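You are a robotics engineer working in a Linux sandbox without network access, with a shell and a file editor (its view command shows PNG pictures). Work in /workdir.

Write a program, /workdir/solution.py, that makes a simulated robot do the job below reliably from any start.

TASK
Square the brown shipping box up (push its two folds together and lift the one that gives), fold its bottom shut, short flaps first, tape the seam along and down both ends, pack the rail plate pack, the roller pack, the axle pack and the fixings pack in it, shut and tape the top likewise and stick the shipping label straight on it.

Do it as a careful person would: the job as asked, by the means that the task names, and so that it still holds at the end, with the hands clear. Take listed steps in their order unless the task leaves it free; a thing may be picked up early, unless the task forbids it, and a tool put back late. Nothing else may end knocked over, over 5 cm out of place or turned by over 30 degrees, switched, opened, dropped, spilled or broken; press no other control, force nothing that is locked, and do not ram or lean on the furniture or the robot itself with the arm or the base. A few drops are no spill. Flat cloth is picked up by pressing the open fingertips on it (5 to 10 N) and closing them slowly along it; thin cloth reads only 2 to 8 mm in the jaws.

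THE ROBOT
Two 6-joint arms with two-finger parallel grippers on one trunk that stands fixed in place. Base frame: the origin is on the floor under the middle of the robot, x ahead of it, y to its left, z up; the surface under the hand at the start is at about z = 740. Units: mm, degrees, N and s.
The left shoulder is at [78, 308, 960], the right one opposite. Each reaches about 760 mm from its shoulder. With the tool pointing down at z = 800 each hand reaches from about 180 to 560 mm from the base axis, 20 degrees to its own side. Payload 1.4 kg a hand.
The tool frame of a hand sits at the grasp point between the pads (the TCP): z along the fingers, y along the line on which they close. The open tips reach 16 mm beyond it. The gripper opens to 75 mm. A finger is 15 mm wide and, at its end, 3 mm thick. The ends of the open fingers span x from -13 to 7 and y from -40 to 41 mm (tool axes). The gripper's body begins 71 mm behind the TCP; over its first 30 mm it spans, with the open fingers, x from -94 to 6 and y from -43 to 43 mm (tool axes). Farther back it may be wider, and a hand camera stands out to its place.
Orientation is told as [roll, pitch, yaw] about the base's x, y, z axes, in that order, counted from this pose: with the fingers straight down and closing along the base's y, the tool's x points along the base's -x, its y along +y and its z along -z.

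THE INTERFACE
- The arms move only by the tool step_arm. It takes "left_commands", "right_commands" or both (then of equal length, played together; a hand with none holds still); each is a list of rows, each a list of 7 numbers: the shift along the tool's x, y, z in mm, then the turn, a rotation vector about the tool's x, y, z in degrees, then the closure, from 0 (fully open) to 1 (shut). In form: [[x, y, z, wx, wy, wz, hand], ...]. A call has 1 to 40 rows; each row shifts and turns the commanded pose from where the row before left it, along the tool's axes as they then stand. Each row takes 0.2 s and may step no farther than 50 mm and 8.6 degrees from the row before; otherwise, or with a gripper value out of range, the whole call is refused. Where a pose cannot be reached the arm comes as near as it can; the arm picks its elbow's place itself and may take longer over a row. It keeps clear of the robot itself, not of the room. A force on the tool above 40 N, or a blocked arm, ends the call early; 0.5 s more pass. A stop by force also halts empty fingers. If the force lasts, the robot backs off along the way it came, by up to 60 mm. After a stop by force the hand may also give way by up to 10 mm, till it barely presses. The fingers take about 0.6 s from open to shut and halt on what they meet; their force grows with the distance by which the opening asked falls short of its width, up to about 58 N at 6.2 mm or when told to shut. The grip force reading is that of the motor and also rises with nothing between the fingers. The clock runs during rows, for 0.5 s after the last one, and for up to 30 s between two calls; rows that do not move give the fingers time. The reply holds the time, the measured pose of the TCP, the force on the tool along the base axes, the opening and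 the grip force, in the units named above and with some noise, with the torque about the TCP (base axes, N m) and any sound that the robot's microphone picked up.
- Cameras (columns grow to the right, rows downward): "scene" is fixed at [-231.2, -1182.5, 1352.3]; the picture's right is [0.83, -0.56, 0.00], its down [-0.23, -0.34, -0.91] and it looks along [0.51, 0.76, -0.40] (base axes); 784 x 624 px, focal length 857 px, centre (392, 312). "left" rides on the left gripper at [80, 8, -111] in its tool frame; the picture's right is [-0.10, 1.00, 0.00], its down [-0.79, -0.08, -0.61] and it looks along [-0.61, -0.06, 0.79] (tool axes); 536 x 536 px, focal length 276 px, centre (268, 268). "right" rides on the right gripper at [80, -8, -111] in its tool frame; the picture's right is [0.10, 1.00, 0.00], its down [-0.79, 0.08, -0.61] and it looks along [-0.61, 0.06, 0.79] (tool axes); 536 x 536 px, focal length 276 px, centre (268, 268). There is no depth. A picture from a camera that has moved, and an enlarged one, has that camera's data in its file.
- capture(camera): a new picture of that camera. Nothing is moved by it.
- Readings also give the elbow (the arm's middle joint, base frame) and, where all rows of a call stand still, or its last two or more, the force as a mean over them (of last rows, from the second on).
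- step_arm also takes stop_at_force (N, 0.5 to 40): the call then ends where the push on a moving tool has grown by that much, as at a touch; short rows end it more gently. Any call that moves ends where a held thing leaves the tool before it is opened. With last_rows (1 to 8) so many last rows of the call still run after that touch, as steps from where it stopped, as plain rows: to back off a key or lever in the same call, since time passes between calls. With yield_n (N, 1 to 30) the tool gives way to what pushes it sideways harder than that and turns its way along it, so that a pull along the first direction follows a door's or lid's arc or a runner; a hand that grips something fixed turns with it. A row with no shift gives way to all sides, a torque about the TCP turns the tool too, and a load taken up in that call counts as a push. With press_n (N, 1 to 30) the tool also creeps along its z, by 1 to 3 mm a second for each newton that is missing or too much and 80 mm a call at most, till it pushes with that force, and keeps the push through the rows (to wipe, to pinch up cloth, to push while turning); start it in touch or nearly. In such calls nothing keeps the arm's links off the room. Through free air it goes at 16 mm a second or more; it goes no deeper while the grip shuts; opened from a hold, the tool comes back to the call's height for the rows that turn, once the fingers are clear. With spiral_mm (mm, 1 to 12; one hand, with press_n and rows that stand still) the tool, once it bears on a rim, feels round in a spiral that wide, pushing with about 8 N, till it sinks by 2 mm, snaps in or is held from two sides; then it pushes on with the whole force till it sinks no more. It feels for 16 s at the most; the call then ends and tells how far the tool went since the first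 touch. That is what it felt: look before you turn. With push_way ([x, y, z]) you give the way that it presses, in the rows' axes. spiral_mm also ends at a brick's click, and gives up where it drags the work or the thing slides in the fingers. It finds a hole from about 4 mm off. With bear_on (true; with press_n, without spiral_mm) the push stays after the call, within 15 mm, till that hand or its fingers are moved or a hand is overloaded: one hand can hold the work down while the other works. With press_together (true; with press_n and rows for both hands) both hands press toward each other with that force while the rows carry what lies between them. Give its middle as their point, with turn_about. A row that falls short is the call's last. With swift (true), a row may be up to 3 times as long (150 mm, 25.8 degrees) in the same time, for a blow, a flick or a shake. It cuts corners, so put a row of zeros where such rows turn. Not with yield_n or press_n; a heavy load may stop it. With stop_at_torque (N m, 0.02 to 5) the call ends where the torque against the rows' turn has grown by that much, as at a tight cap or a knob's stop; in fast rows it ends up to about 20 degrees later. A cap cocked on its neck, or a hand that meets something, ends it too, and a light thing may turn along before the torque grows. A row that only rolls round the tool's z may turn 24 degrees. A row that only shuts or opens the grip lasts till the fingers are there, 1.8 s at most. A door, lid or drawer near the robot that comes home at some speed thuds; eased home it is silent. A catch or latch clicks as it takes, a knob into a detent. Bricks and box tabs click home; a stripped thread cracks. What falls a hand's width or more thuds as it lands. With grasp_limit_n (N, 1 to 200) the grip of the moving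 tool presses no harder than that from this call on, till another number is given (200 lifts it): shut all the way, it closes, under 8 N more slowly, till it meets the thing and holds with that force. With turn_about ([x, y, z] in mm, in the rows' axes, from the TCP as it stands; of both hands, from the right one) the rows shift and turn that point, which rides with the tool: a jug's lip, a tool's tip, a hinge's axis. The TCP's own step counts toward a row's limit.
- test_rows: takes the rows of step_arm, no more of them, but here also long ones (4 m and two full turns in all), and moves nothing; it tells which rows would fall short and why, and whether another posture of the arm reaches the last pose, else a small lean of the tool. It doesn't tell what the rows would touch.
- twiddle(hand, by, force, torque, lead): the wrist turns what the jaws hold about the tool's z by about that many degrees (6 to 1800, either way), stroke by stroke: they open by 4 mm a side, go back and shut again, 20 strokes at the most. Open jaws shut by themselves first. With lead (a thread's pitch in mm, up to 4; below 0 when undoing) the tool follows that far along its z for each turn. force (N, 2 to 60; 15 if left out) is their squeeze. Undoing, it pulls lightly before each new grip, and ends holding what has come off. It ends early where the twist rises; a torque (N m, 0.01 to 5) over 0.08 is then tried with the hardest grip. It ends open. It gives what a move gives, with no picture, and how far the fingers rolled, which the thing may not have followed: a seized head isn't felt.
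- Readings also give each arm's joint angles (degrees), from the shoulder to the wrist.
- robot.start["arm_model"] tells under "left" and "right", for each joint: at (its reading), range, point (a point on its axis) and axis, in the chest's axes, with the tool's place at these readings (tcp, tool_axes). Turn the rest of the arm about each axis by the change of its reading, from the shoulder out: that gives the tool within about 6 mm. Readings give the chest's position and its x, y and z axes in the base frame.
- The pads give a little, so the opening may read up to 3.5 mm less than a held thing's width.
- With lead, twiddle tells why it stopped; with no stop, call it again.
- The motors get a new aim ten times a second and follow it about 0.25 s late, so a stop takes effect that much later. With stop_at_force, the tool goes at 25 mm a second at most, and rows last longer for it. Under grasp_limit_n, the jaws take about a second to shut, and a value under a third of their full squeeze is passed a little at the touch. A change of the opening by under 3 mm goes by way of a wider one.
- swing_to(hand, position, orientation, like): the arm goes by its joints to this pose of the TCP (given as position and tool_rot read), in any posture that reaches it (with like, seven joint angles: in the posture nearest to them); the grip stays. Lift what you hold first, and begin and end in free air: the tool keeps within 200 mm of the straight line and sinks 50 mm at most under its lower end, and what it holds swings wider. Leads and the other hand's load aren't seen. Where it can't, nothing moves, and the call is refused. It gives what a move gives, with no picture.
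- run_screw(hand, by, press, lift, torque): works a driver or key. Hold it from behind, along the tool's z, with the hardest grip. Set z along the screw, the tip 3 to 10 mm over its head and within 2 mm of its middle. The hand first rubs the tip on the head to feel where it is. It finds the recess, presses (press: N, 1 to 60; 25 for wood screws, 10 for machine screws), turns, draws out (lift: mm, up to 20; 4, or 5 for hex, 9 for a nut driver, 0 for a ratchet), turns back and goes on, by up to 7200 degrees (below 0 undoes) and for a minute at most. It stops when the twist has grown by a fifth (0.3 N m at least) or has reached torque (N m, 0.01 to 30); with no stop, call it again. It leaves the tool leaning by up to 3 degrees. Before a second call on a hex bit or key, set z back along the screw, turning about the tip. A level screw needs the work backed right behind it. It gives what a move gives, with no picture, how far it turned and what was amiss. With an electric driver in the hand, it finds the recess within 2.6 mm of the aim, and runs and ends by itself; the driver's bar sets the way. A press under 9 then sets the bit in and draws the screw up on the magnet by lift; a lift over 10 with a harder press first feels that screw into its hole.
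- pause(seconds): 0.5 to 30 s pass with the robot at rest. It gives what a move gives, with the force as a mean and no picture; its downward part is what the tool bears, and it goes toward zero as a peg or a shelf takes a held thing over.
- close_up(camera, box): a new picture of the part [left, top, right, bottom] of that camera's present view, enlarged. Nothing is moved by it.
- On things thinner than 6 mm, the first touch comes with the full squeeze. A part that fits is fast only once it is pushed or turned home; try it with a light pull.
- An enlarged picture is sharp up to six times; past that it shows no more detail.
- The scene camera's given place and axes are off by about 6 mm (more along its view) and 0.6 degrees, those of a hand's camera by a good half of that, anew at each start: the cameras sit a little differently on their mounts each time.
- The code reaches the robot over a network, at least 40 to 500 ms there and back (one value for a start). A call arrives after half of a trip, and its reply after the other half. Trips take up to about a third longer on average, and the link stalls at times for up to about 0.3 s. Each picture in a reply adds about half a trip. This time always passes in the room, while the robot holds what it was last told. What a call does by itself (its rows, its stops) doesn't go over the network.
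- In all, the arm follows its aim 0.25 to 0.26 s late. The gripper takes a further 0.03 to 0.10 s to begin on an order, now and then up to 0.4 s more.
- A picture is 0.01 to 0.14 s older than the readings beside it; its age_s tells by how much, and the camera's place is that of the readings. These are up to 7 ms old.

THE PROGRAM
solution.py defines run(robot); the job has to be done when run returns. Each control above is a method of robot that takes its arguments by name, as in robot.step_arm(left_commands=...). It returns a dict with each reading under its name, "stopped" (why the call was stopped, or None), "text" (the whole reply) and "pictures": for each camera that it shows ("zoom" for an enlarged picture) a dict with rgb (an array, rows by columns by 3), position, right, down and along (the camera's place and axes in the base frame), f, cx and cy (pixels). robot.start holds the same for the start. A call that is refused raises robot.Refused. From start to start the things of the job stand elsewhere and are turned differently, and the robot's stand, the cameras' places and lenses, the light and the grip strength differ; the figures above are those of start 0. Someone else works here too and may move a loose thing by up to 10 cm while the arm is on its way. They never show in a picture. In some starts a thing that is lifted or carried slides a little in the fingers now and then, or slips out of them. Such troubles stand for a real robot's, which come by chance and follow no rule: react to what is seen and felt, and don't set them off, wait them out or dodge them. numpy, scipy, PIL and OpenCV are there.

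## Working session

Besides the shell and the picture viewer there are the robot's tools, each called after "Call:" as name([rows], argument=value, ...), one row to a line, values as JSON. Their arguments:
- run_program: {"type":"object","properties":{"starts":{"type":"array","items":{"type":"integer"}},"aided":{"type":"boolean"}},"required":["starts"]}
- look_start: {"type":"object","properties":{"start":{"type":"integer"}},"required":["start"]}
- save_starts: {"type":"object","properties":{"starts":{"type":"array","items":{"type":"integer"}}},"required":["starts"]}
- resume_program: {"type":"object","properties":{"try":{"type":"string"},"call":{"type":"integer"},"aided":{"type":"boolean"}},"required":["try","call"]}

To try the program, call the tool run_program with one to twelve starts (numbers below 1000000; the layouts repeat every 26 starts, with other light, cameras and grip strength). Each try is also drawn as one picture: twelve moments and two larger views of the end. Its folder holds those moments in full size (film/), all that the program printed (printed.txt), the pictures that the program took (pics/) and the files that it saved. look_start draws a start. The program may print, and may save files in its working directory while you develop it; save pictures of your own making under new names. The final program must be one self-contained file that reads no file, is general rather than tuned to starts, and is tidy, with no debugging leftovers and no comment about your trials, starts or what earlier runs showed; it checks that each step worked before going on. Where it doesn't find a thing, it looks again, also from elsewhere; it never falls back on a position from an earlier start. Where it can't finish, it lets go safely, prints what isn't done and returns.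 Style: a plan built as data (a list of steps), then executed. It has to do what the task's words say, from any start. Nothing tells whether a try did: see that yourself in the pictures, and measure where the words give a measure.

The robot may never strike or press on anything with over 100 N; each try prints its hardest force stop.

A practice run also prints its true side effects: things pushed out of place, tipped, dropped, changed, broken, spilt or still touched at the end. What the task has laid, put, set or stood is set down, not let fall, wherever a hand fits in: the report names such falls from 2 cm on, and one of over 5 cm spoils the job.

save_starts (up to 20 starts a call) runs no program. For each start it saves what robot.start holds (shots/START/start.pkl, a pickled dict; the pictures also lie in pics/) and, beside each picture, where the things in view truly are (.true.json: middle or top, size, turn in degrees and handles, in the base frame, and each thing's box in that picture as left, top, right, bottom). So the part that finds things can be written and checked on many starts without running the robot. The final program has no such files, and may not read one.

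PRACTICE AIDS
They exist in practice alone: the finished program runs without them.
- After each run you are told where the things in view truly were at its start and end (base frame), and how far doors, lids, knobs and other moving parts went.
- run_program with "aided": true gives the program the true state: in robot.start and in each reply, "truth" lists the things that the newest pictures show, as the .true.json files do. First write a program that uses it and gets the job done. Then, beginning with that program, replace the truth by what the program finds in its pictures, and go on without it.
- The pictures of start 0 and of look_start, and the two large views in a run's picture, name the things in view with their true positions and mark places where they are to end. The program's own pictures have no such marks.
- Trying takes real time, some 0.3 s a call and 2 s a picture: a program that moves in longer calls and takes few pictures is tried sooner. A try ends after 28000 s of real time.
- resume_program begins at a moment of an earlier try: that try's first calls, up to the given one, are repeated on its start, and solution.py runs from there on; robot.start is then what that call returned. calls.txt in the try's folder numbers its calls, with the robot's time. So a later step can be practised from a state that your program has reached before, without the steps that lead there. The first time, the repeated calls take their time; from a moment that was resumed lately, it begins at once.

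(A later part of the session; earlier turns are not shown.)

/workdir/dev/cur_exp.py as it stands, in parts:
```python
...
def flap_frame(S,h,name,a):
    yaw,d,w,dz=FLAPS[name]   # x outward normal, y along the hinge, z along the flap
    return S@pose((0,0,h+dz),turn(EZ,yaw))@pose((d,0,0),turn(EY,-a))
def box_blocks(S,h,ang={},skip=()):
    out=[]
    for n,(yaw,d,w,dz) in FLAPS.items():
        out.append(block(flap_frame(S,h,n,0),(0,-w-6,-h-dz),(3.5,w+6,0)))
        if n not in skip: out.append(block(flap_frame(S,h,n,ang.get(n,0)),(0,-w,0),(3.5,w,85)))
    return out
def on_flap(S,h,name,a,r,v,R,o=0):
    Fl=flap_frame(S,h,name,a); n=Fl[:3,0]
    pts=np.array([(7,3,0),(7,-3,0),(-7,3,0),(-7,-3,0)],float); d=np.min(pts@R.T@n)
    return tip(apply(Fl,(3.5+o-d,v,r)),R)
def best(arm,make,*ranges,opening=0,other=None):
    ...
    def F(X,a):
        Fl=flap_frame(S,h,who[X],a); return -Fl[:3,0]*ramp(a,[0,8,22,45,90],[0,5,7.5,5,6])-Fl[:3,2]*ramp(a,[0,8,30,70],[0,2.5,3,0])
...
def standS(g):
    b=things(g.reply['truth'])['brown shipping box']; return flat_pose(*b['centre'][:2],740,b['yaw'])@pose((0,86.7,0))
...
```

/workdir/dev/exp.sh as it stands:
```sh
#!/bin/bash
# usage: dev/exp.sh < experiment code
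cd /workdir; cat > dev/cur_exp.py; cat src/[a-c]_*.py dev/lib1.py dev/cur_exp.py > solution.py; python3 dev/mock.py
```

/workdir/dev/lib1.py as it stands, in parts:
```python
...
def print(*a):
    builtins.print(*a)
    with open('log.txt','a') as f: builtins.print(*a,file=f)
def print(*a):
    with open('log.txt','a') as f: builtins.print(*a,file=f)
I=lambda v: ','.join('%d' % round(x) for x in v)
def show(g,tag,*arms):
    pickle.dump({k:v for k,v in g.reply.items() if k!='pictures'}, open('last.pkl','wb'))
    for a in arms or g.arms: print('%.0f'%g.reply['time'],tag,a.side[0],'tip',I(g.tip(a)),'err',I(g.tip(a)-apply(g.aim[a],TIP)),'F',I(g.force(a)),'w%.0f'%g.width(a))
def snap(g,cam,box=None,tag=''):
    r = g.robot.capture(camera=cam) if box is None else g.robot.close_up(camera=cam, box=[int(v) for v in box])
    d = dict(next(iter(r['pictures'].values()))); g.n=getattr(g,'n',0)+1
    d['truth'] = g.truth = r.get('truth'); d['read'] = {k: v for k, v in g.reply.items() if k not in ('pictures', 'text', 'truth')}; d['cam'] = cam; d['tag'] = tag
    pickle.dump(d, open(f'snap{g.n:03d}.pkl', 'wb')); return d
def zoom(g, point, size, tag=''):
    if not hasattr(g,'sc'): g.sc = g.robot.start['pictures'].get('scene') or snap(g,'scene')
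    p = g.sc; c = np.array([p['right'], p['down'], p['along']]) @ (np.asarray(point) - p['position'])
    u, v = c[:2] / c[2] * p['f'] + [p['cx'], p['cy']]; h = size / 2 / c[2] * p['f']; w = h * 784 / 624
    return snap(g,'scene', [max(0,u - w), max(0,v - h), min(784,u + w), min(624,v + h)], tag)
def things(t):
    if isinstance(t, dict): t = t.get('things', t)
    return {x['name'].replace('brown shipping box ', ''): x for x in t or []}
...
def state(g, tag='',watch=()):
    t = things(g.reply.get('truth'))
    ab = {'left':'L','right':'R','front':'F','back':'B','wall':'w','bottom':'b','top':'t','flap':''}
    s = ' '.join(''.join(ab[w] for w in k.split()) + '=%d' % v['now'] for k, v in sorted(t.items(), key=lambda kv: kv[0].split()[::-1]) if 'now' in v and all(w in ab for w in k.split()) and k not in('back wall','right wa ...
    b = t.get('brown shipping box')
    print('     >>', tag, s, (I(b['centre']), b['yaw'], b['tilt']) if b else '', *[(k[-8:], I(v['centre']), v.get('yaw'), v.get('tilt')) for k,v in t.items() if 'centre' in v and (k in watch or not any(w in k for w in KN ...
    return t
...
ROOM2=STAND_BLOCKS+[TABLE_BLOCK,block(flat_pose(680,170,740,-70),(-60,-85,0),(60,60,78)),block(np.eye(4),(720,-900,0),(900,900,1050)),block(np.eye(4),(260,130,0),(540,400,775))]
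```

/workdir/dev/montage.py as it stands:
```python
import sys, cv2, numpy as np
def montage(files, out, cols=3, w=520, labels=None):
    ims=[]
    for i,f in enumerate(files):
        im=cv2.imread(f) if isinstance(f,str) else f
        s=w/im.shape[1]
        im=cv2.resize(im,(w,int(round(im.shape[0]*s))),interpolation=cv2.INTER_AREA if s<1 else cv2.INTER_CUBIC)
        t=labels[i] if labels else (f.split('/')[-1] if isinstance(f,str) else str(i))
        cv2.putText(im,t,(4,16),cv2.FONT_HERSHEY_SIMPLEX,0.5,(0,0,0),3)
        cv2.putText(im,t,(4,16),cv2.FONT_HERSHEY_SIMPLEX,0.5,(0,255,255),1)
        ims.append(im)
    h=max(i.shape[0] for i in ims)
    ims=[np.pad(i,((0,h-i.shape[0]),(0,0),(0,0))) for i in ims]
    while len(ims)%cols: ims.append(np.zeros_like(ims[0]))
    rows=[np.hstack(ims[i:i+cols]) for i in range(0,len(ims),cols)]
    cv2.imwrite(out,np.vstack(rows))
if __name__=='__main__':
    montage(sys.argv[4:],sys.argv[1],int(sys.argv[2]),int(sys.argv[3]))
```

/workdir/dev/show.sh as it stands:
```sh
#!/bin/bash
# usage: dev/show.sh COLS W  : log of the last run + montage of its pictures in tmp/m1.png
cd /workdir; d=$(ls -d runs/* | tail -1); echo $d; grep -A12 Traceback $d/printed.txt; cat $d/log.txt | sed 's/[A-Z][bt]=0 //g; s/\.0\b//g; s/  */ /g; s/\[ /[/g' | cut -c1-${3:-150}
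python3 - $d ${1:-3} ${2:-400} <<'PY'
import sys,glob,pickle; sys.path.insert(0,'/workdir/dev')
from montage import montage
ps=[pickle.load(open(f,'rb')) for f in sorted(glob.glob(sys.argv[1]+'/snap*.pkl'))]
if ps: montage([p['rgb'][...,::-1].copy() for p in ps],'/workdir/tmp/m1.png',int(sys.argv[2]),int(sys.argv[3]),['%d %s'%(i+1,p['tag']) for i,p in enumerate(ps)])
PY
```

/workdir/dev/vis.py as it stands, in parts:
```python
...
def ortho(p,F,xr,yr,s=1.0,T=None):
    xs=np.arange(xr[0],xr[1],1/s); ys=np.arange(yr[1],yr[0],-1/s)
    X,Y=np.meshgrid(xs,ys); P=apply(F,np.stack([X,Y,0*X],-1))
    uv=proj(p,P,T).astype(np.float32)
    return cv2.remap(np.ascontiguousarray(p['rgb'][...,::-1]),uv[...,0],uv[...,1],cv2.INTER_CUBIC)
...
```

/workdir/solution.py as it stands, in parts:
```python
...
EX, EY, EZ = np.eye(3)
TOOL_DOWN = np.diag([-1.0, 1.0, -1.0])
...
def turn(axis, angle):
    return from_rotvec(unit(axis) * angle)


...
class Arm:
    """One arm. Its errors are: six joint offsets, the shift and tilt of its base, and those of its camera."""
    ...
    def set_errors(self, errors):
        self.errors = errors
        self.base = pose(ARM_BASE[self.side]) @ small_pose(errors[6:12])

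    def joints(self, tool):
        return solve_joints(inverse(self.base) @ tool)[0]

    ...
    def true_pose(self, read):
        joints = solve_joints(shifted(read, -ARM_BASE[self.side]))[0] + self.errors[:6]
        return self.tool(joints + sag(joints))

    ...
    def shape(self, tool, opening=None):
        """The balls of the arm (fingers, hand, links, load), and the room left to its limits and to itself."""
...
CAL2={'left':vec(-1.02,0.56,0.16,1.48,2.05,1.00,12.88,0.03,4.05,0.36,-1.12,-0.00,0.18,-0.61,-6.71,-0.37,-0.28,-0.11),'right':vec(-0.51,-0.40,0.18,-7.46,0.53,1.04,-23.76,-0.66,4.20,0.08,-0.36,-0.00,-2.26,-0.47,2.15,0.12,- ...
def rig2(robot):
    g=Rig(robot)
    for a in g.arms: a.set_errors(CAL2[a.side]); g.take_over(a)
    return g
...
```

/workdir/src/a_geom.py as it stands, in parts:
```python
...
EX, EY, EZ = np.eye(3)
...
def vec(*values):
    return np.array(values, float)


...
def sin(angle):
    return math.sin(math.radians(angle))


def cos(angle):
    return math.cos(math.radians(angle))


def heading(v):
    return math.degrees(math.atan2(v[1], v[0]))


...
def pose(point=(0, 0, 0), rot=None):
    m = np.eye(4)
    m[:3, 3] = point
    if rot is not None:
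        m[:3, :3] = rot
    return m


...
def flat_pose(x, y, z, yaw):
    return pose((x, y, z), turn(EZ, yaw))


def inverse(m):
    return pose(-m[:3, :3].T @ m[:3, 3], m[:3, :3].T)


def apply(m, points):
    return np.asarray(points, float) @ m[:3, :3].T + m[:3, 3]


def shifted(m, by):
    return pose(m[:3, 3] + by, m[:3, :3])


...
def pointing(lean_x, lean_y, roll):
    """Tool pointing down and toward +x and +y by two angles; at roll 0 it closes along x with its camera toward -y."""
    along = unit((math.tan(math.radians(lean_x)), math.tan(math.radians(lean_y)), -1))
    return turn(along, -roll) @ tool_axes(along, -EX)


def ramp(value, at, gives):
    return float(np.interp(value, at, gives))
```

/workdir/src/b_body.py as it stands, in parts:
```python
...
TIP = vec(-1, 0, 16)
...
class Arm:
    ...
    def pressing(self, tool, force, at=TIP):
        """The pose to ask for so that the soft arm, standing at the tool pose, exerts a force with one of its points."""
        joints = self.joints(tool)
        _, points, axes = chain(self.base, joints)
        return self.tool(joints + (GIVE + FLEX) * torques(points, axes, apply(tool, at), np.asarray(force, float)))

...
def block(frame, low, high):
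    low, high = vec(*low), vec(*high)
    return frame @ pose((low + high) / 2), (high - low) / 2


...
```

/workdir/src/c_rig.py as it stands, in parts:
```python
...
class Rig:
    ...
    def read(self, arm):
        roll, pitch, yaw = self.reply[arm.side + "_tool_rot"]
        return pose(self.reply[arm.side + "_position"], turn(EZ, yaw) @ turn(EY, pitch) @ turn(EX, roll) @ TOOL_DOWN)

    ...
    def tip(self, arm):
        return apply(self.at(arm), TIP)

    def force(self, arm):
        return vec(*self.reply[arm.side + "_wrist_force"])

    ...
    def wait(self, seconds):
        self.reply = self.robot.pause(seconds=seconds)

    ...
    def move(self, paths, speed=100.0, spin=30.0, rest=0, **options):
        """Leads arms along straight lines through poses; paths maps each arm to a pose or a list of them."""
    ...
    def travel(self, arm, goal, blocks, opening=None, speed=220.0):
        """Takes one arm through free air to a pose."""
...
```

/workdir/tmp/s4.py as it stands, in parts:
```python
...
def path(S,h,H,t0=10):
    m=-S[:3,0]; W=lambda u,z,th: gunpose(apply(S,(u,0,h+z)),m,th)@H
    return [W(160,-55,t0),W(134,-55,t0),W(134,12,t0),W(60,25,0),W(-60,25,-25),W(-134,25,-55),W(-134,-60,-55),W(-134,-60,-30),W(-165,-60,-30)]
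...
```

View /workdir/runs/035_start2/film/02_536s.png

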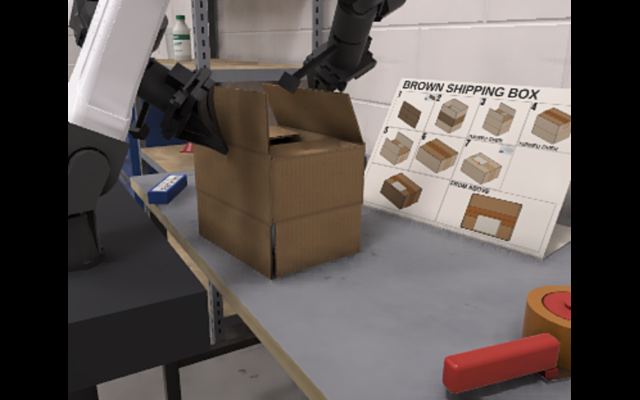

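View /workdir/runs/035_start2/film/06_560s.png

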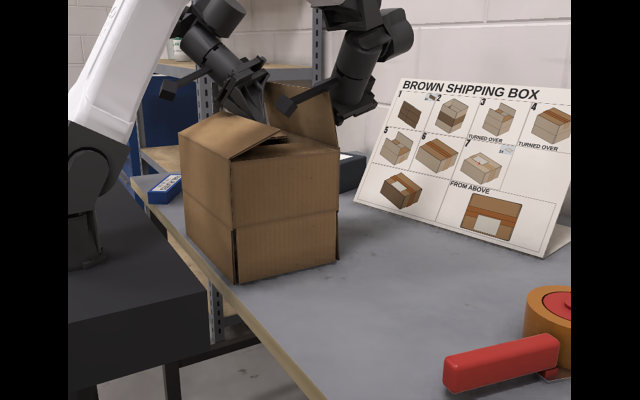

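```bash
cd /workdir
cat > dev/fl3.py <<'E'
def flap_pos(g,A,S,h,name):
    p=apply(inverse(flap_frame(S,h,name,0)),g.tip(A)); d=math.hypot(p[0],p[2])
    return heading((p[2],-p[0]))+math.degrees(math.asin(min(1,6/d))), d, p[1]
def fold(g,A,P,name,S,h,B,holder,track=None,fmax=13):
    f=2; a=0; g.move({A:P(S,0),B:holder(0*EZ)},speed=70)
    for i in range(24):
        to=min(a+12,92); F=-flap_frame(S,h,name,min(a+6,90))[:3,0]*f
        g.move({A:A.pressing(P(S,to),F),B:holder(vec(-F[0],-F[1],0))},speed=70,rest=1)
        if track: S=track(S)
        new,r,v=flap_pos(g,A,S,h,name); t=things(g.reply.get('truth')); b=t.get('brown shipping box',{})
        if hasattr(g.robot,'T'): new=to
        print('  %s f%.0f a%.0f r%.0f v%.0f'%(name,f,new,r,v),'F',I(g.force(A)),'B',I(g.force(B)),'S',I(S[:2,3]),'| true',[round(t[k+' bottom flap']['now']) for k in ('back','front') if 'now' in t.get(k+' bottom flap',{})],I(standS(g)[:2,3]) if b else '',b.get('yaw'))
        f=min(fmax,max(2,f+ramp(new-a,[2,10,14,22],[1.3,0,0,-1.5]))); a=new
        if a>86: break
    return S,a
def longs4(g,S,h,hold=8):
    who={g.left:'near',g.right:'far'}; P={}; K=((90,0),(0,0),(45,0),(0,35)); mid=[block(S,(-3,-200,h+60),(3,200,h+200))]; sh={'left':90,'right':90}
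    for A in g.arms:
        def at(S,a,o,tx,t0,t1,ro,A=A): return on_flap(S,h,who[A],a,66,0,S[:3,:3]@pointing(-A.outward*tx,ramp(a,[0,90],[t0,t1]),ro),o)
        sg=1 if A is g.left else -1
        par=best(A,lambda *p:[(at(S,a,o,*p),box_blocks(S,h,dict(sh,near=max(a,25),far=max(a,25)))+mid*(a>80)) for a,o in K],(25,35,45),(sg*22,sg*32,sg*42),(0,10,20,30),(-90,-60,-30,0,30,60,90))
        P[A]=lambda S,a,o=0,at=at,par=par: at(S,a,o,*par)
    A,B=g.right,g.left; bl=ROOM2+box_blocks(S,h,dict(left=75,right=75))
    Wl=lambda o,*p: on_flap(S,h,who[B],0,-14,0,S[:3,:3]@pointing(*p),o)
    wp=best(B,lambda *p:[(Wl(o,*p),bl) for o in (0,30)],(0,20,40),(30,40,50),(-90,-60,-30,0,30,60,90)); W=Wl(0,*wp); W2=Wl(25,*wp)
    g.travel(B,Wl(30,*wp),bl,0); g.travel(A,P[A](S,0,40),bl,0); state(g); S0=S
    track=lambda _: S0@pose((0,min(0,S0[:3,1]@(g.tip(B)-apply(W,TIP))),0))
    S,a=fold(g,A,P[A],'far',S,h,B,lambda F:B.pressing(W,F),track); snap(g,'scene')
    if a<80: return
    D=P[A](S,90)
    g.move({A:A.pressing(D,(0,0,-14)),B:[W2,P[B](S,0,20)]}); state(g)
    S,a=fold(g,B,P[B],'near',S,h,A,lambda F:A.pressing(D,vec(0,0,-14)+.6*F))
    g.move({X:X.pressing(P[X](S,90),(0,0,-10)) for X in g.arms}); g.wait(hold); state(g); snap(g,'scene')
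    for f in (5,2):
        g.move({X:X.pressing(P[X](S,90),(0,0,-f)) for X in g.arms},rest=2); show(g,'f%d'%f); state(g)
    g.move({X:[P[X](S,70),P[X](S,50),P[X](S,45,30)] for X in g.arms}); state(g)
E
python3 - <<'E'
import sys; sys.path.insert(0,'/workdir')
exec(open('/workdir/src/a_geom.py').read())
S=flat_pose(406,-96,740,-81)
print(S[:3,:3]@pointing(-45,32,0)[:,2])
E
```

```text
[ 0.29800025  0.7020446  -0.64678376]
```

```bash
cd /workdir; ( cat dev/fl2.py dev/gun2.py dev/fl3.py; cat <<'E'
def run(robot):
    g=rig2(robot); S=flat_pose(406,-96,740,-81); h=186.5
    longs4(g,S,h)
E
) | FROM=/workdir/runs/028_start2/last.pkl dev/exp.sh 2>&1 | tail
python3 - <<'E'
import sys,pickle; sys.path.insert(0,'/workdir')
import os; os.chdir('/tmp/mock')
from solution import *
import builtins; pr=builtins.print
A=Arm('right'); A.set_errors(CAL2['right'])
d=pickle.load(open('/workdir/runs/035_start2/snap001.pkl','rb')); r=d['read']
roll,pitch,yaw=r['right_tool_rot']; T=A.true_pose(pose(r['right_position'],turn(EZ,yaw)@turn(EY,pitch)@turn(EX,roll)@TOOL_DOWN))
pr(T, A.joints(T))
S=flat_pose(406,-96,740,-81); h=186.5
for ty in (-30,-15,0,15,32):
  for tx in (0,25,45,60):
    T=on_flap(S,h,'far',0,66,0,S[:3,:3]@pointing(-tx,ty,0)); L=Arm('left'); T2=on_flap(S,h,'far',0,66,0,S[:3,:3]@pointing(tx,ty,0))
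    pr(ty,tx,A.joints(T).round(),round(A.shape(T,0)[1]),' left',L.joints(T2).round(),round(L.shape(T2,0)[1]))
E
```

```text
         ~~~~~^^^^^^^^^^^^^^^^^^^^^^^^^^^^^^^^^^
  File "/workdir/solution.py", line 608, in run
    longs4(g,S,h)
    ~~~~~~^^^^^^^
  File "/workdir/solution.py", line 595, in longs4
    g.travel(B,Wl(30,*wp),bl,0); g.travel(A,P[A](S,0,40),bl,0); state(g); S0=S
                                 ~~~~~~~~^^^^^^^^^^^^^^^^^^^^^
  File "/workdir/solution.py", line 428, in travel
    raise Trouble("there is no free way for the %s arm" % arm.side)
solution.Trouble: there is no free way for the right arm
[[  -0.9   -0.3    0.1  456.1]
 [  -0.2    0.7    0.7 -116.3]
 [  -0.3    0.6   -0.7  928.8]
 [   0.     0.     0.     1. ]] [10.5 37.9 74.9 50.9 38.7  1.5]
-30 0 [ 22.  71.  14. 125.   7.  11.] -88  left [-33.  70.  14. 119. -19. -37.] -102
-30 25 [ 16.  71.  14. 122.  25.   7.] -77  left [-28.  69.  14. 107. -35. -40.] -71
-30 45 [ 11.  73.  14. 121.  42.   3.] -64  left [-25.  69.  14.  91. -49. -48.] -38
-30 60 [  8.  75.  14. 122.  56.  -1.] -52  left [-23.  71.  14.  71. -58. -62.] -5
-15 0 [ 23.  66.  14. 114.   4.  13.] -69  left [-35.  67.  14. 110. -10. -43.] -88
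-15 25 [ 16.  67.  14. 111.  26.   7.] -56  left [-30.  65.  14.  96. -28. -43.] -52
-15 45 [ 11.  69.  14. 110.  44.   2.] -45  left [-26.  66.  14.  79. -42. -49.] -18
-15 60 [  8.  72.  14. 111.  59.  -2.] -36  left [-24.  54.  47.  44. -52. -60.] 11
0 0 [ 24.  62.  14. 104.   0.  15.] -45  left [-38.  64.  14. 102.   0. -47.] -71
0 25 [ 16.  63.  14. 100.  25.   8.] -32  left [-32.  62.  14.  86. -18. -44.] -32
0 45 [11. 66. 14. 98. 45.  2.] -24  left [-28.  64.  14.  71. -34. -47.] -1
0 60 [ 8. 70. 14. 99. 60. -3.] -19  left [-25.  44.  63.  29. -46. -54.] 23
15 0 [25. 59. 14. 93. -4. 16.] -17  left [-41.  61.  14.  94.  11. -49.] -52
15 25 [17. 59. 14. 88. 22.  8.] -8  left [-36.  60.  14.  78.  -7. -43.] -14
15 45 [11. 63. 14. 86. 43.  3.] -6  left [-31.  43.  53.  44. -25. -43.] 15
15 60 [ 8. 64. 20. 83. 59. -3.] -3  left [-27.  37.  73.  18. -38. -46.] 34
32 0 [ 27.  35.  57.  58. -10.  16.] 18  left [-46.  60.  14.  85.  26. -50.] -28
32 25 [19. 31. 67. 48. 16.  9.] 28  left [-41.  46.  40.  56.   8. -41.] 7
32 45 [12. 33. 69. 44. 38.  4.] 30  left [-35.  33.  71.  27. -11. -37.] 32
32 60 [ 8. 39. 66. 44. 56. -1.] 27  left [-30.  30.  84.   8. -27. -37.] 47
```

```bash
cd /workdir; cat dev/vis.py; python3 - <<'E'
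import json,glob
for n in range(26):
    th={}
    for c in ('scene','left','right'):
        for t in json.load(open(f'/workdir/shots/{n}/pics/000_{c}.true.json'))['things']: th[t['name']]=t
    f=lambda k: ('%4d,%4d,%4d'%(*(th[k].get('centre') or th[k].get('top'))[:2],th[k].get('yaw',0)) if k in th else '-').ljust(15)
    print('%2d'%n,f('brown shipping box'),f('leaflet'),f('shipping label'),f('red tape gun'),f('rail plate pack'),f('roller pack'),f('axle pack'),f('fixings pack'))
E
```

```text
import sys, pickle, json, glob
sys.path.insert(0,'/workdir/src_old'); sys.path.insert(0,'/workdir/dev')
from a_geom import *
from montage import montage
np.set_printoptions(precision=2,suppress=True,linewidth=170)
def things(t):
    if isinstance(t, dict): t = t.get('things', t)
    return {x['name'].replace('brown shipping box ', ''): x for x in t or []}
def campose(p):
    R=np.column_stack([p['right'],p['down'],p['along']]); u,s,v=np.linalg.svd(R)
    return pose(p['position'],u@v)
def proj(p,P,T=None):
    c=apply(inverse(campose(p) if T is None else T),P)
    return c[...,:2]/c[...,2:]*p['f']+[p['cx']-.5,p['cy']-.5]
def back(p,uv,z,T=None):
    T=campose(p) if T is None else T
    uv=np.atleast_2d(np.array(uv,float))
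    d=np.column_stack([(uv[:,0]+.5-p['cx'])/p['f'],(uv[:,1]+.5-p['cy'])/p['f'],np.ones(len(uv))])@T[:3,:3].T
    return T[:3,3]+d*((z-T[2,3])/d[:,2:])
def loadpic(path):
    d=json.load(open(path.replace('.png','.json'))); d['rgb']=cv2.imread(path)[...,::-1].copy(); return d
def ortho(p,F,xr,yr,s=1.0,T=None):
    xs=np.arange(xr[0],xr[1],1/s); ys=np.arange(yr[1],yr[0],-1/s)
    X,Y=np.meshgrid(xs,ys); P=apply(F,np.stack([X,Y,0*X],-1))
    uv=proj(p,P,T).astype(np.float32)
    return cv2.remap(np.ascontiguousarray(p['rgb'][...,::-1]),uv[...,0],uv[...,1],cv2.INTER_CUBIC)
def grid(im,xr,yr,s,step=20):
    for x in range(int(np.ceil(xr[0]/step))*step,int(xr[1]),step):
        for y in range(int(np.ceil(yr[0]/step))*step,int(yr[1]),step):
            cv2.drawMarker(im,(int(round((x-xr[0])*s)),int(round((yr[1]-y)*s))),(255,255,0),cv2.MARKER_CROSS,4)
        cv2.putText(im,str(x),(int((x-xr[0])*s)-8,12),0,.35,(0,255,255),1)
    for y in range(int(np.ceil(yr[0]/step))*step,int(yr[1]),step): cv2.putText(im,str(y),(0,int((yr[1]-y)*s)+4),0,.35,(0,255,255),1)
    return im
def truth_of(n):
    th={}
    for c in ('scene','left','right'): th.update(things(json.load(open(f'/workdir/shots/{n}/pics/000_{c}.true.json'))))
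    return th
def flat_of(th):
    if 'brown shipping box' in th:
        b=th['brown shipping box']; return flat_pose(*b['centre'][:2],740,b['yaw'])
    b=th['inside']; return flat_pose(*b['top'][:2],740,b['yaw'])@pose((0,45,0))
exec(open('/workdir/src_old/b_body.py').read())
 0 -               -                651,  13, -81  -                416,  10,  92   324, 101, 178   361, 211,-130   565, 173, 147 
 1  423,-149, -66  -                623,   0, -60  -                363,  20,  -1   373, 118,-116   506, 112,-135   469, 275, 101 
 2  428,-150, -75  -                655, 160, -70  -                421,  72, 174   397, 161,  19   502, 164,  88   419, 299,  63 
 3  355,-178, -64  -                518,  55, -70  -                306,  54,   5   380, 291,  10   373, 153, 159   564, 251, -46 
 4  342,-117, -86  -                496, 199, -91  -                355,  59,   6   234, 142, 167   237, 275,-145   346, 243, 150 
 5 -               -                554,  93, -93  -                358, -52,   3   463,  91,  62   310,  47, 154   288, 204, 114 
 6 -               -                670,  20, -90  -                488, -43,  -8   476, 213,  67   557,  86, 163   449,  74,-143 
 7  364,-220, -69  -                566,  98, -91  -                393,  31,  88   429, 211,  -3   494, -21,  89   303,  26,  63 
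 8 -               -                559,   5, -98  -                313, 127, 159   460,  74, -85   342, -18, 143   447, 243, 100 
 9 -               -                619, -20, -58  -                460, -20,  -4   585, 134,-162   452,  89,  93   461, 212, 152 
10  447, -71,-100  -                570, 120, -90  -                502, 234,  -9   292, 145, 153   253,  15, -91   340, 296, -12 
11  517,-124, -94  -                728,   0, -64  -                622, 241,  12   427, 121,-127   571,  65, 122   465, 229, 130 
12  452,-286, -84  -                509,  27, -92  -                352, 151,-126   374, -76,-114   467, 166,  61   565, 219, 138 
13  482, -98,-105  -                688, 111, -94  -                492, 109,  -1   410, 210, -82   548, 333,   0   445, 373, 117 
14  495,-165, -90  -                670,  70, -90  -                437,  -3,-173   385,  73,-167   592, 191, -78   385, 225, 149 
15 -               -                743, 169, -89   543,-501,  12   569,  78,   4   471, 159,  -2   487, 263, 147   581, 176, 175 
16 -               -                669, -29,-125  -                424, -34,-174   506,  88, -36   391, 187, 179   651, 176,  95 
17  499,-127, -83  -                726,  42, -83  -                566,  79,-166   503, 189,-130   515, 297, -52   619, 277, 107 
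18 -               -                520,  70, -90  -                295,  25,   0   456, 224,  56   543, -68,-125   317, 204, 149 
19  495,-165, -90  -                670,  70, -90  -                466,  56,-139   584, 218, 150   428, 258,  18   353,  27, -92 
20 -               -                692, -60, -91  -                435, -27,-176   408, 117, -87   668, 134, -26   505,  78, 142 
21  483,-123, -63  -                693, 100,-100  -                451, 241, -11   717, 240, -25   542, 134, -54   421,  83,  36 
22 -               -                620,  20, -90  -                376, -24,  -6   578, 153,-130   437, 210, -28   311, 151,-132 
23 -               -                521,   4, -87  -                459, 122,   1   395, -57,  72   635,-212, -79   374, 208, 175 
24 -               -                624,  65, -84  -                432,   3,   6   521, 268,-154   486, 103, -82   405, 198, 130 
25 -               -                570,  20, -90  -                345, -25,   0   312,  68,  -3   482,  81, -14   341, 200,   5 
```

```bash
cd /workdir; cat > tmp/o1.py <<'E'
import sys; sys.path.insert(0,'/workdir/dev')
from vis import *
ims=[]
for n in range(26):
    p=pickle.load(open(f'/workdir/shots/{n}/start.pkl','rb'))['pictures']['scene']
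    im=ortho(p,flat_pose(0,0,740,0),(100,900),(-750,500),.26)
    for x in range(200,900,100):
        for y in range(-600,500,200): cv2.drawMarker(im,(int((x-100)*.26),int((500-y)*.26)),(255,255,0) if y else (0,0,255),cv2.MARKER_CROSS,4)
    ims.append(im)
montage(ims,'/workdir/tmp/m1.png',9,208,[str(i) for i in range(26)])
E
python3 tmp/o1.py
```

```text
(no output)
```

View /workdir/tmp/m1.png

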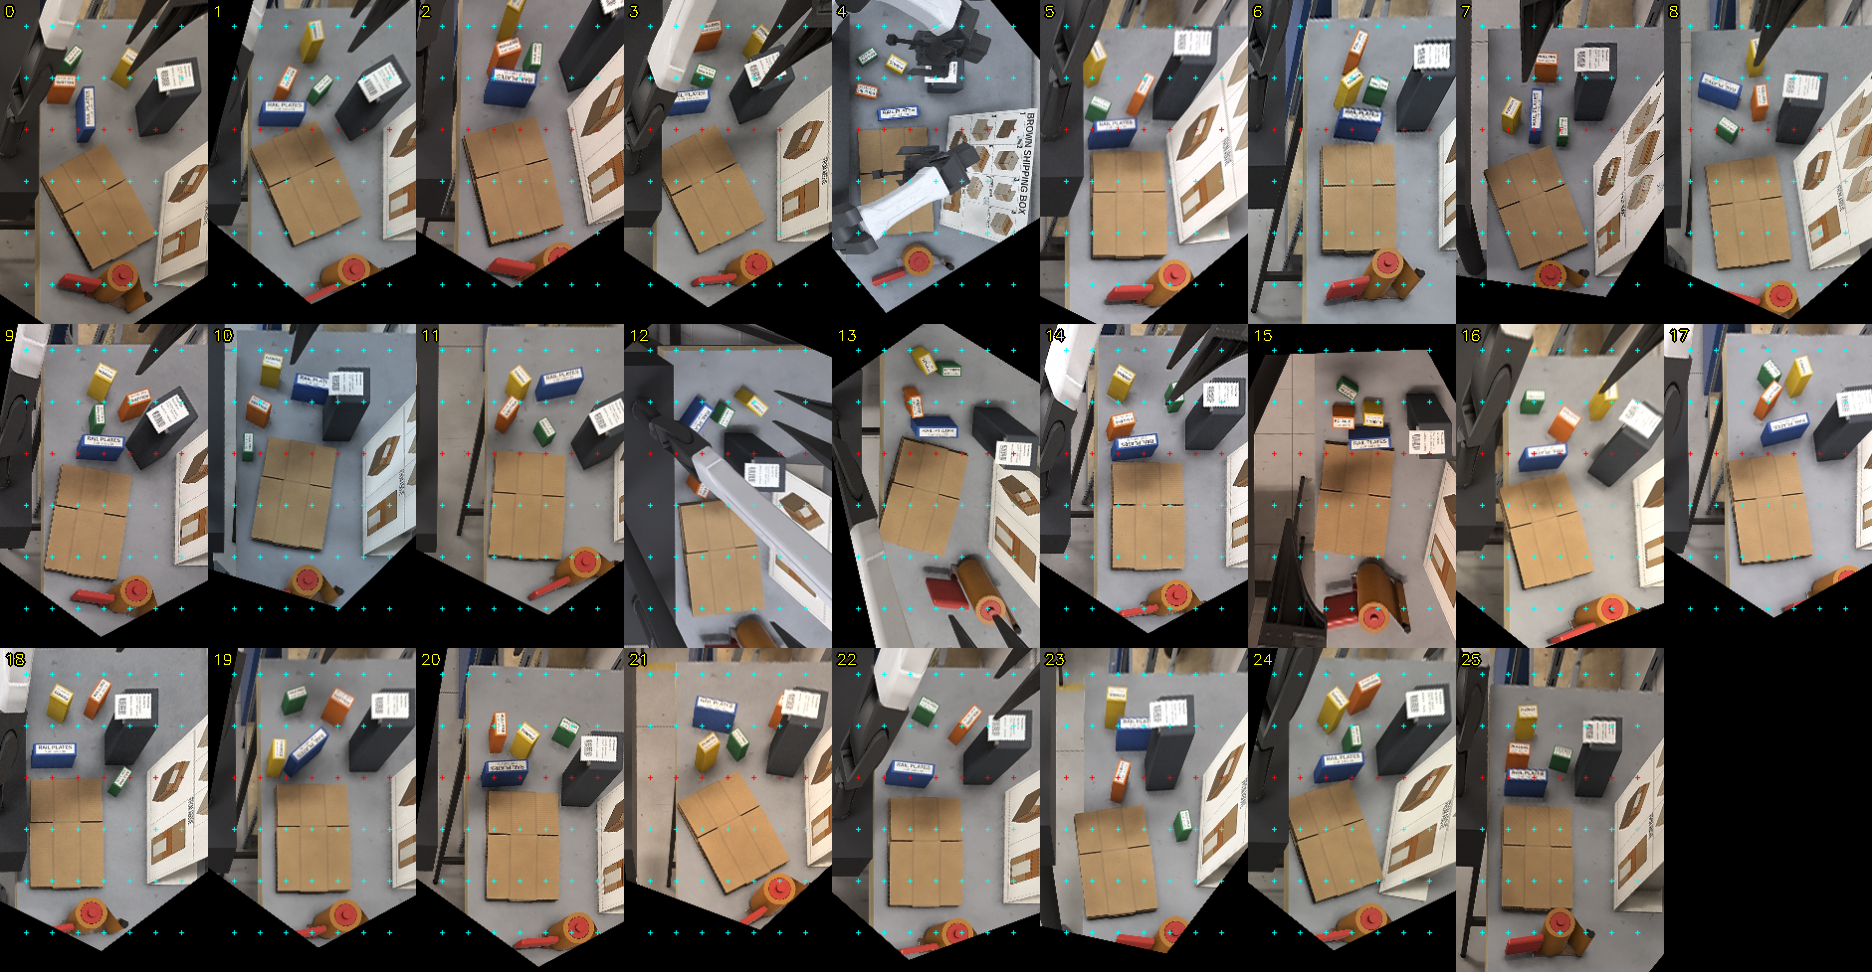

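```bash
cd /workdir
cat > dev/fl3.py <<'E'
EDGES=[(vec(7,s*3,16),vec(0,s*.32,-1)) for s in (1,-1)]+[(vec(-8,s*3,16),vec(-.89,s*.2,-1)) for s in (1,-1)]
def cam_pose(S,h,name,a,v,R,up=0,L=22):
    F0=flap_frame(S,h,name,0)[:3,:3]
    c,P=max(((heading(((F0.T@R@d)[2],-(F0.T@R@d)[0])),P) for P,d in EDGES),key=lambda t:t[0])
    b=max(a,c); return tip(apply(flap_frame(S,h,name,a),(3.5,v,85))+F0@vec(sin(b),0,-cos(b))*L+up*EZ,R,P),c
def camfold(g,A,S,h,name,ang,hold=5):
    def make(tx,ty,ro,v):
        R=S[:3,:3]@pointing(-A.outward*tx,ty,ro)
        if not 38<cam_pose(S,h,name,0,v,R)[1]<70: return [(pose((0,0,0)),[])]
        return [(cam_pose(S,h,name,a,v,R,up)[0],box_blocks(S,h,dict(ang,**{name:a}))) for a,up in ((0,25),(0,0),(90,0),(45,0))]
    tx,ty,ro,v=best(A,make,(0,15,30,45),(-10,0,10,20,30,40,50),range(-90,181,30),(-50,0,50))
    R=S[:3,:3]@pointing(-A.outward*tx,ty,ro); P=lambda a,up=0: cam_pose(S,h,name,a,v,R,up)[0]; print('cam',round(cam_pose(S,h,name,0,v,R)[1]))
    n=flap_frame(S,h,name,0)[:3,0]
    g.travel(A,shifted(P(0,20),n*15),ROOM2+box_blocks(S,h,{k:min(x,45) if k=='near' else x for k,x in ang.items()}),0); state(g)
    F=lambda a: -n*ramp(a,[0,15,30,40],[0,3,1,0])-EZ*ramp(a,[0,5,20,45,90],[3,7,8,7,9])
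    for L in ((0,5),(10,15,22),(30,45),(60,75,90)):
        g.move({A:([P(0)] if L[0]==0 else [])+[A.pressing(P(a),F(a)) for a in L]},speed=70,rest=2); print(name,L[-1],'off',I(S[:3,:3].T@(g.tip(A)-apply(P(L[-1]),TIP))),'F',I(S[:3,:3].T@g.force(A))); state(g)
        if L[0]==10: zoom(g,apply(S,(0,0,h+40)),330)
    for f in (12,15):
        g.move({A:A.pressing(P(90),-f*EZ)},rest=3); print(f,'off',I(S[:3,:3].T@(g.tip(A)-apply(P(90),TIP))),'F',I(S[:3,:3].T@g.force(A))); state(g)
    zoom(g,apply(S,(0,0,h+40)),330); g.wait(hold)
    g.move({A:[P(90),P(70),P(50),P(45,30)]}); state(g)
E
( cat dev/fl2.py dev/gun2.py dev/fl3.py; cat <<'E'
def run(robot):
    g=rig2(robot); S=flat_pose(406,-96,740,-81); h=186.5
    g.travel(g.right,pose((330,-380,1000),TOOL_DOWN),ROOM2+box_blocks(S,h))
    camfold(g,g.left,S,h,'near',dict(left=90,right=90))
    g.travel(g.left,pose((300,200,1000),TOOL_DOWN),ROOM2+box_blocks(S,h,dict(left=90,right=90,near=45)))
    if not hasattr(robot,'T'): S=standS(g)
    camfold(g,g.right,S,h,'far',dict(left=90,right=90,near=70))
    show(g,'end')
E
) | FROM=/workdir/runs/028_start2/last.pkl dev/exp.sh 2>&1 | tail; grep cam /tmp/mock/log.txt
```

```text
Traceback (most recent call last):
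  File "/workdir/dev/mock.py", line 36, in <module>
    try: S.run(Mock(int(os.environ.get('S',2))))
         ~~~~~^^^^^^^^^^^^^^^^^^^^^^^^^^^^^^^^^^
  File "/workdir/solution.py", line 594, in run
    g.travel(g.right,pose((330,-380,1000),TOOL_DOWN),ROOM2+box_blocks(S,h))
    ~~~~~~~~^^^^^^^^^^^^^^^^^^^^^^^^^^^^^^^^^^^^^^^^^^^^^^^^^^^^^^^^^^^^^^^
  File "/workdir/solution.py", line 428, in travel
    raise Trouble("there is no free way for the %s arm" % arm.side)
solution.Trouble: there is no free way for the right arm
```

```bash
cd /workdir; cat >> dev/lib1.py <<'E'
def park(g,A,bl): g.travel(A,pose((330,-330*A.outward-60,980),turn(EY,-20)@TOOL_DOWN),bl)
E
( cat dev/fl2.py dev/gun2.py dev/fl3.py; cat <<'E'
def run(robot):
    g=rig2(robot); S=flat_pose(406,-96,740,-81); h=186.5
    park(g,g.right,ROOM2+box_blocks(S,h,dict(left=90,right=90)))
    camfold(g,g.left,S,h,'near',dict(left=90,right=90))
    park(g,g.left,ROOM2+box_blocks(S,h,dict(left=90,right=90,near=45)))
    if not hasattr(robot,'T'): S=standS(g)
    camfold(g,g.right,S,h,'far',dict(left=90,right=90,near=70))
    show(g,'end')
E
) | FROM=/workdir/runs/028_start2/last.pkl dev/exp.sh 2>&1 | tail; grep cam /tmp/mock/log.txt
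```

```text
  best left 18 (30, 0, -30, 0)
  best right 15 (45, 30, 30, -50)

cam 41
cam 40
```

Call:
resume_program(try="032_start2", call=103, aided=true)

```text
start 2: the program ran to its end; ended at 578 s after 26 calls; force stops 0; side effects: none; picture: runs/036_start2/film.png
truly, at the start (base frame, mm): brown shipping box middle [428.0, -150.0, 742.0], turned -75.0 degrees; rail plate pack middle [421.0, 72.0, 754.0], turned 174.0 degrees; brown shipping box inside top [385.0, -162.0, 828.0], turned -75.0 degrees; roller pack middle [397.0, 161.0, 755.0], turned 19.0 degrees; axle pack middle [502.0, 164.0, 751.0], turned 88.0 degrees; fixings pack middle [419.0, 299.0, 757.0], turned 63.0 degrees; shipping label middle [655.0, 160.0, 815.0], turned -70.0 degrees; brown shipping box left bottom flap middle [332.0, -140.0, 749.0], turned to 0.0 degrees (shut 90.0, open 0.0); brown shipping box front bottom flap middle [338.0, -175.0, 742.0], turned to 0.0 degrees (shut 90.0, open 0.0); brown shipping box left wall middle [419.0, -116.0, 749.0], turned to 2.0 degrees (shut 90.0, open 0.0); brown shipping box left top flap middle [506.0, -93.0, 749.0], turned to 0.0 degrees (shut 90.0, open 0.0); brown shipping box front top flap middle [519.0, -126.0, 742.0], turned to 0.0 degrees (shut 90.0, open 0.0); brown shipping box back bottom flap middle [382.0, -339.0, 752.0], turned to 0.0 degrees (shut 90.0, open 0.0); brown shipping box back wall middle [473.0, -314.0, 752.0], turned to 178.0 degrees (shut 90.0, open 0.0); brown shipping box right bottom flap middle [395.0, -372.0, 745.0], turned to -0.0 degrees (shut 90.0, open 0.0); brown shipping box right wall middle [482.0, -348.0, 745.0], turned to 2.0 degrees (shut 90.0, open 0.0)
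truly, at the end (base frame, mm): brown shipping box middle [363.0, -94.0, 876.0], turned -93.0 degrees; rail plate pack middle [308.0, 291.0, 754.0], turned -122.0 degrees; brown shipping box inside top [450.0, -99.0, 921.0], turned -93.0 degrees; roller pack middle [397.0, 161.0, 755.0], turned 19.0 degrees; fixings pack middle [419.0, 299.0, 757.0], turned 63.0 degrees; brown shipping box front bottom flap middle [383.0, -95.0, 965.0], turned to 27.5 degrees (shut 90.0, open 0.0); brown shipping box back bottom flap middle [537.0, -111.0, 970.0], turned to -1.4 degrees (shut 90.0, open 0.0); brown shipping box right bottom flap middle [446.0, -181.0, 921.0], turned to 93.2 degrees (shut 90.0, open 0.0); brown shipping box left bottom flap middle [453.0, -24.0, 922.0], turned to 91.8 degrees (shut 90.0, open 0.0); brown shipping box right wall middle [442.0, -224.0, 876.0], turned to 87.7 degrees (shut 90.0, open 0.0); brown shipping box back wall middle [536.0, -111.0, 876.0], turned to 92.3 degrees (shut 90.0, open 0.0); brown shipping box left wall middle [457.0, 19.0, 876.0], turned to 87.7 degrees (shut 90.0, open 0.0); brown shipping box right top flap middle [442.0, -224.0, 787.0], turned to 0.1 degrees (shut 90.0, open 0.0); brown shipping box back top flap middle [535.0, -111.0, 783.0], turned to 1.2 degrees (shut 90.0, open 0.0); brown shipping box front top flap middle [364.0, -94.0, 783.0], turned to 1.6 degrees (shut 90.0, open 0.0); brown shipping box left top flap middle [457.0, 19.0, 787.0], turned to -0.0 degrees (shut 90.0, open 0.0)
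truly, parts that move: brown shipping box left bottom flap turns from 90 (shut) to 0 (open) degrees: 0 at the start, 0 to 92.2 on the way, 91.8 at the end; brown shipping box front bottom flap turns from 90 (shut) to 0 (open) degrees: 0 at the start, -1.4 to 55.5 on the way, 27.5 at the end; brown shipping box left wall turns from 90 (shut) to 0 (open) degrees: 2 at the start, 2 to 90.4 on the way, 87.7 at the end; brown shipping box left top flap turns from 90 (shut) to 0 (open) degrees: 0 at the start, 0 to 0 on the way, -0 at the end; brown shipping box front top flap turns from 90 (shut) to 0 (open) degrees: 0 at the start, -1.9 to 12.8 on the way, 1.6 at the end; brown shipping box back bottom flap turns from 90 (shut) to 0 (open) degrees: 0 at the start, -4.1 to 0 on the way, -1.4 at the end; brown shipping box back wall turns from 90 (shut) to 0 (open) degrees: 178 at the start, 89.6 to 178 on the way, 92.3 at the end; brown shipping box right bottom flap turns from 90 (shut) to 0 (open) degrees: -0 at the start, -0 to 102 on the way, 93.2 at the end
```

```bash
cd /workdir; dev/show.sh 2 600
```

```text
runs/036_start2
 best left 18 (30, 0, -30, 0)
cam 41
 >> Bb=-1 Fb=-1 Lb=92 Rb=91 Lw=89 ('320,-109,876', -81, 90) ('tape gun', '512,-561,769', -10, 0)
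near 5 off -9,0,-8 F -1,-2,5
 >> Bb=-1 Fb=3 Lb=92 Rb=91 Bt=1 Lw=89 ('322,-108,876', -81, 90) ('tape gun', '512,-561,769', -10, 0)
near 22 off -9,2,-5 F -1,-4,6
 >> Bb=-1 Fb=11 Lb=92 Rb=91 Bt=5 Ft=-1 Lw=89 ('336,-107,876', -80, 90) ('tape gun', '512,-561,769', -10, 0)
near 45 off -4,-13,10 F -1,-4,9
 >> Bb=-1 Fb=16 Lb=92 Rb=91 Bt=8 Ft=-1 Lw=90 ('342,-110,876', -80, 90) ('tape gun', '512,-561,769', -10, 0)
near 90 off -9,-1,-4 F -1,-2,8
 >> Bb=-1 Fb=44 Lb=91 Rb=90 Bt=3 Lw=89 ('379,-99,876', -82, 90)
12 off -9,-2,-6 F 0,-2,11
 >> Bb=-1 Fb=44 Lb=91 Rb=90 Bt=3 Lw=89 ('379,-99,876', -82, 90)
15 off -9,-2,-7 F 1,-1,16
 >> Bb=-1 Fb=44 Lb=91 Rb=90 Bt=3 Lw=89 ('379,-99,876', -82, 90)
 >> Bb=-1 Fb=24 Lb=91 Rb=90 Bt=2 Lw=89 ('399,-99,876', -83, 90)
 best right 15 (45, 30, 30, -50)
cam 40
 >> Bb=-1 Fb=24 Lb=91 Rb=90 Bt=2 Lw=89 ('399,-99,876', -83, 90)
far 5 off 10,-20,-43 F 0,0,0
 >> Bb=-1 Fb=24 Lb=91 Rb=90 Bt=2 Lw=89 ('399,-99,876', -83, 90)
far 22 off 9,-28,-47 F 1,1,1
 >> Bb=-1 Fb=21 Lb=91 Rb=90 Bt=1 Lw=87 ('385,-98,876', -87, 90)
far 45 off 9,-11,-31 F 0,2,3
 >> Bb=-1 Fb=22 Lb=91 Rb=90 Bt=1 Ft=1 Lw=87 ('376,-98,876', -89, 88)
far 90 off 6,-2,-7 F -1,1,10
 >> Bb=-2 Fb=51 Lb=91 Rb=99 Bt=1 Ft=12 Lw=87 ('340,-99,870', -89, 80)
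12 off 7,-1,-8 F 0,3,12
 >> Bb=-3 Fb=52 Lb=91 Rb=99 Bt=1 Ft=12 Lw=87 ('340,-99,870', -89, 80)
15 off 9,2,-11 F -1,4,14
 >> Bb=-4 Fb=55 Lb=91 Rb=101 Bt=1 Ft=12 Lw=87 ('341,-100,870', -89, 80)
 >> Bb=-1 Fb=27 Lb=91 Rb=93 Bt=1 Ft=1 Lw=87 ('363,-94,876', -93, 90)
578 end l tip 335,271,966 err -2,1,1 F 1,0,0 w0
578 end r tip 464,-137,1011 err 1,-1,3 F -3,0,-2 w0
```

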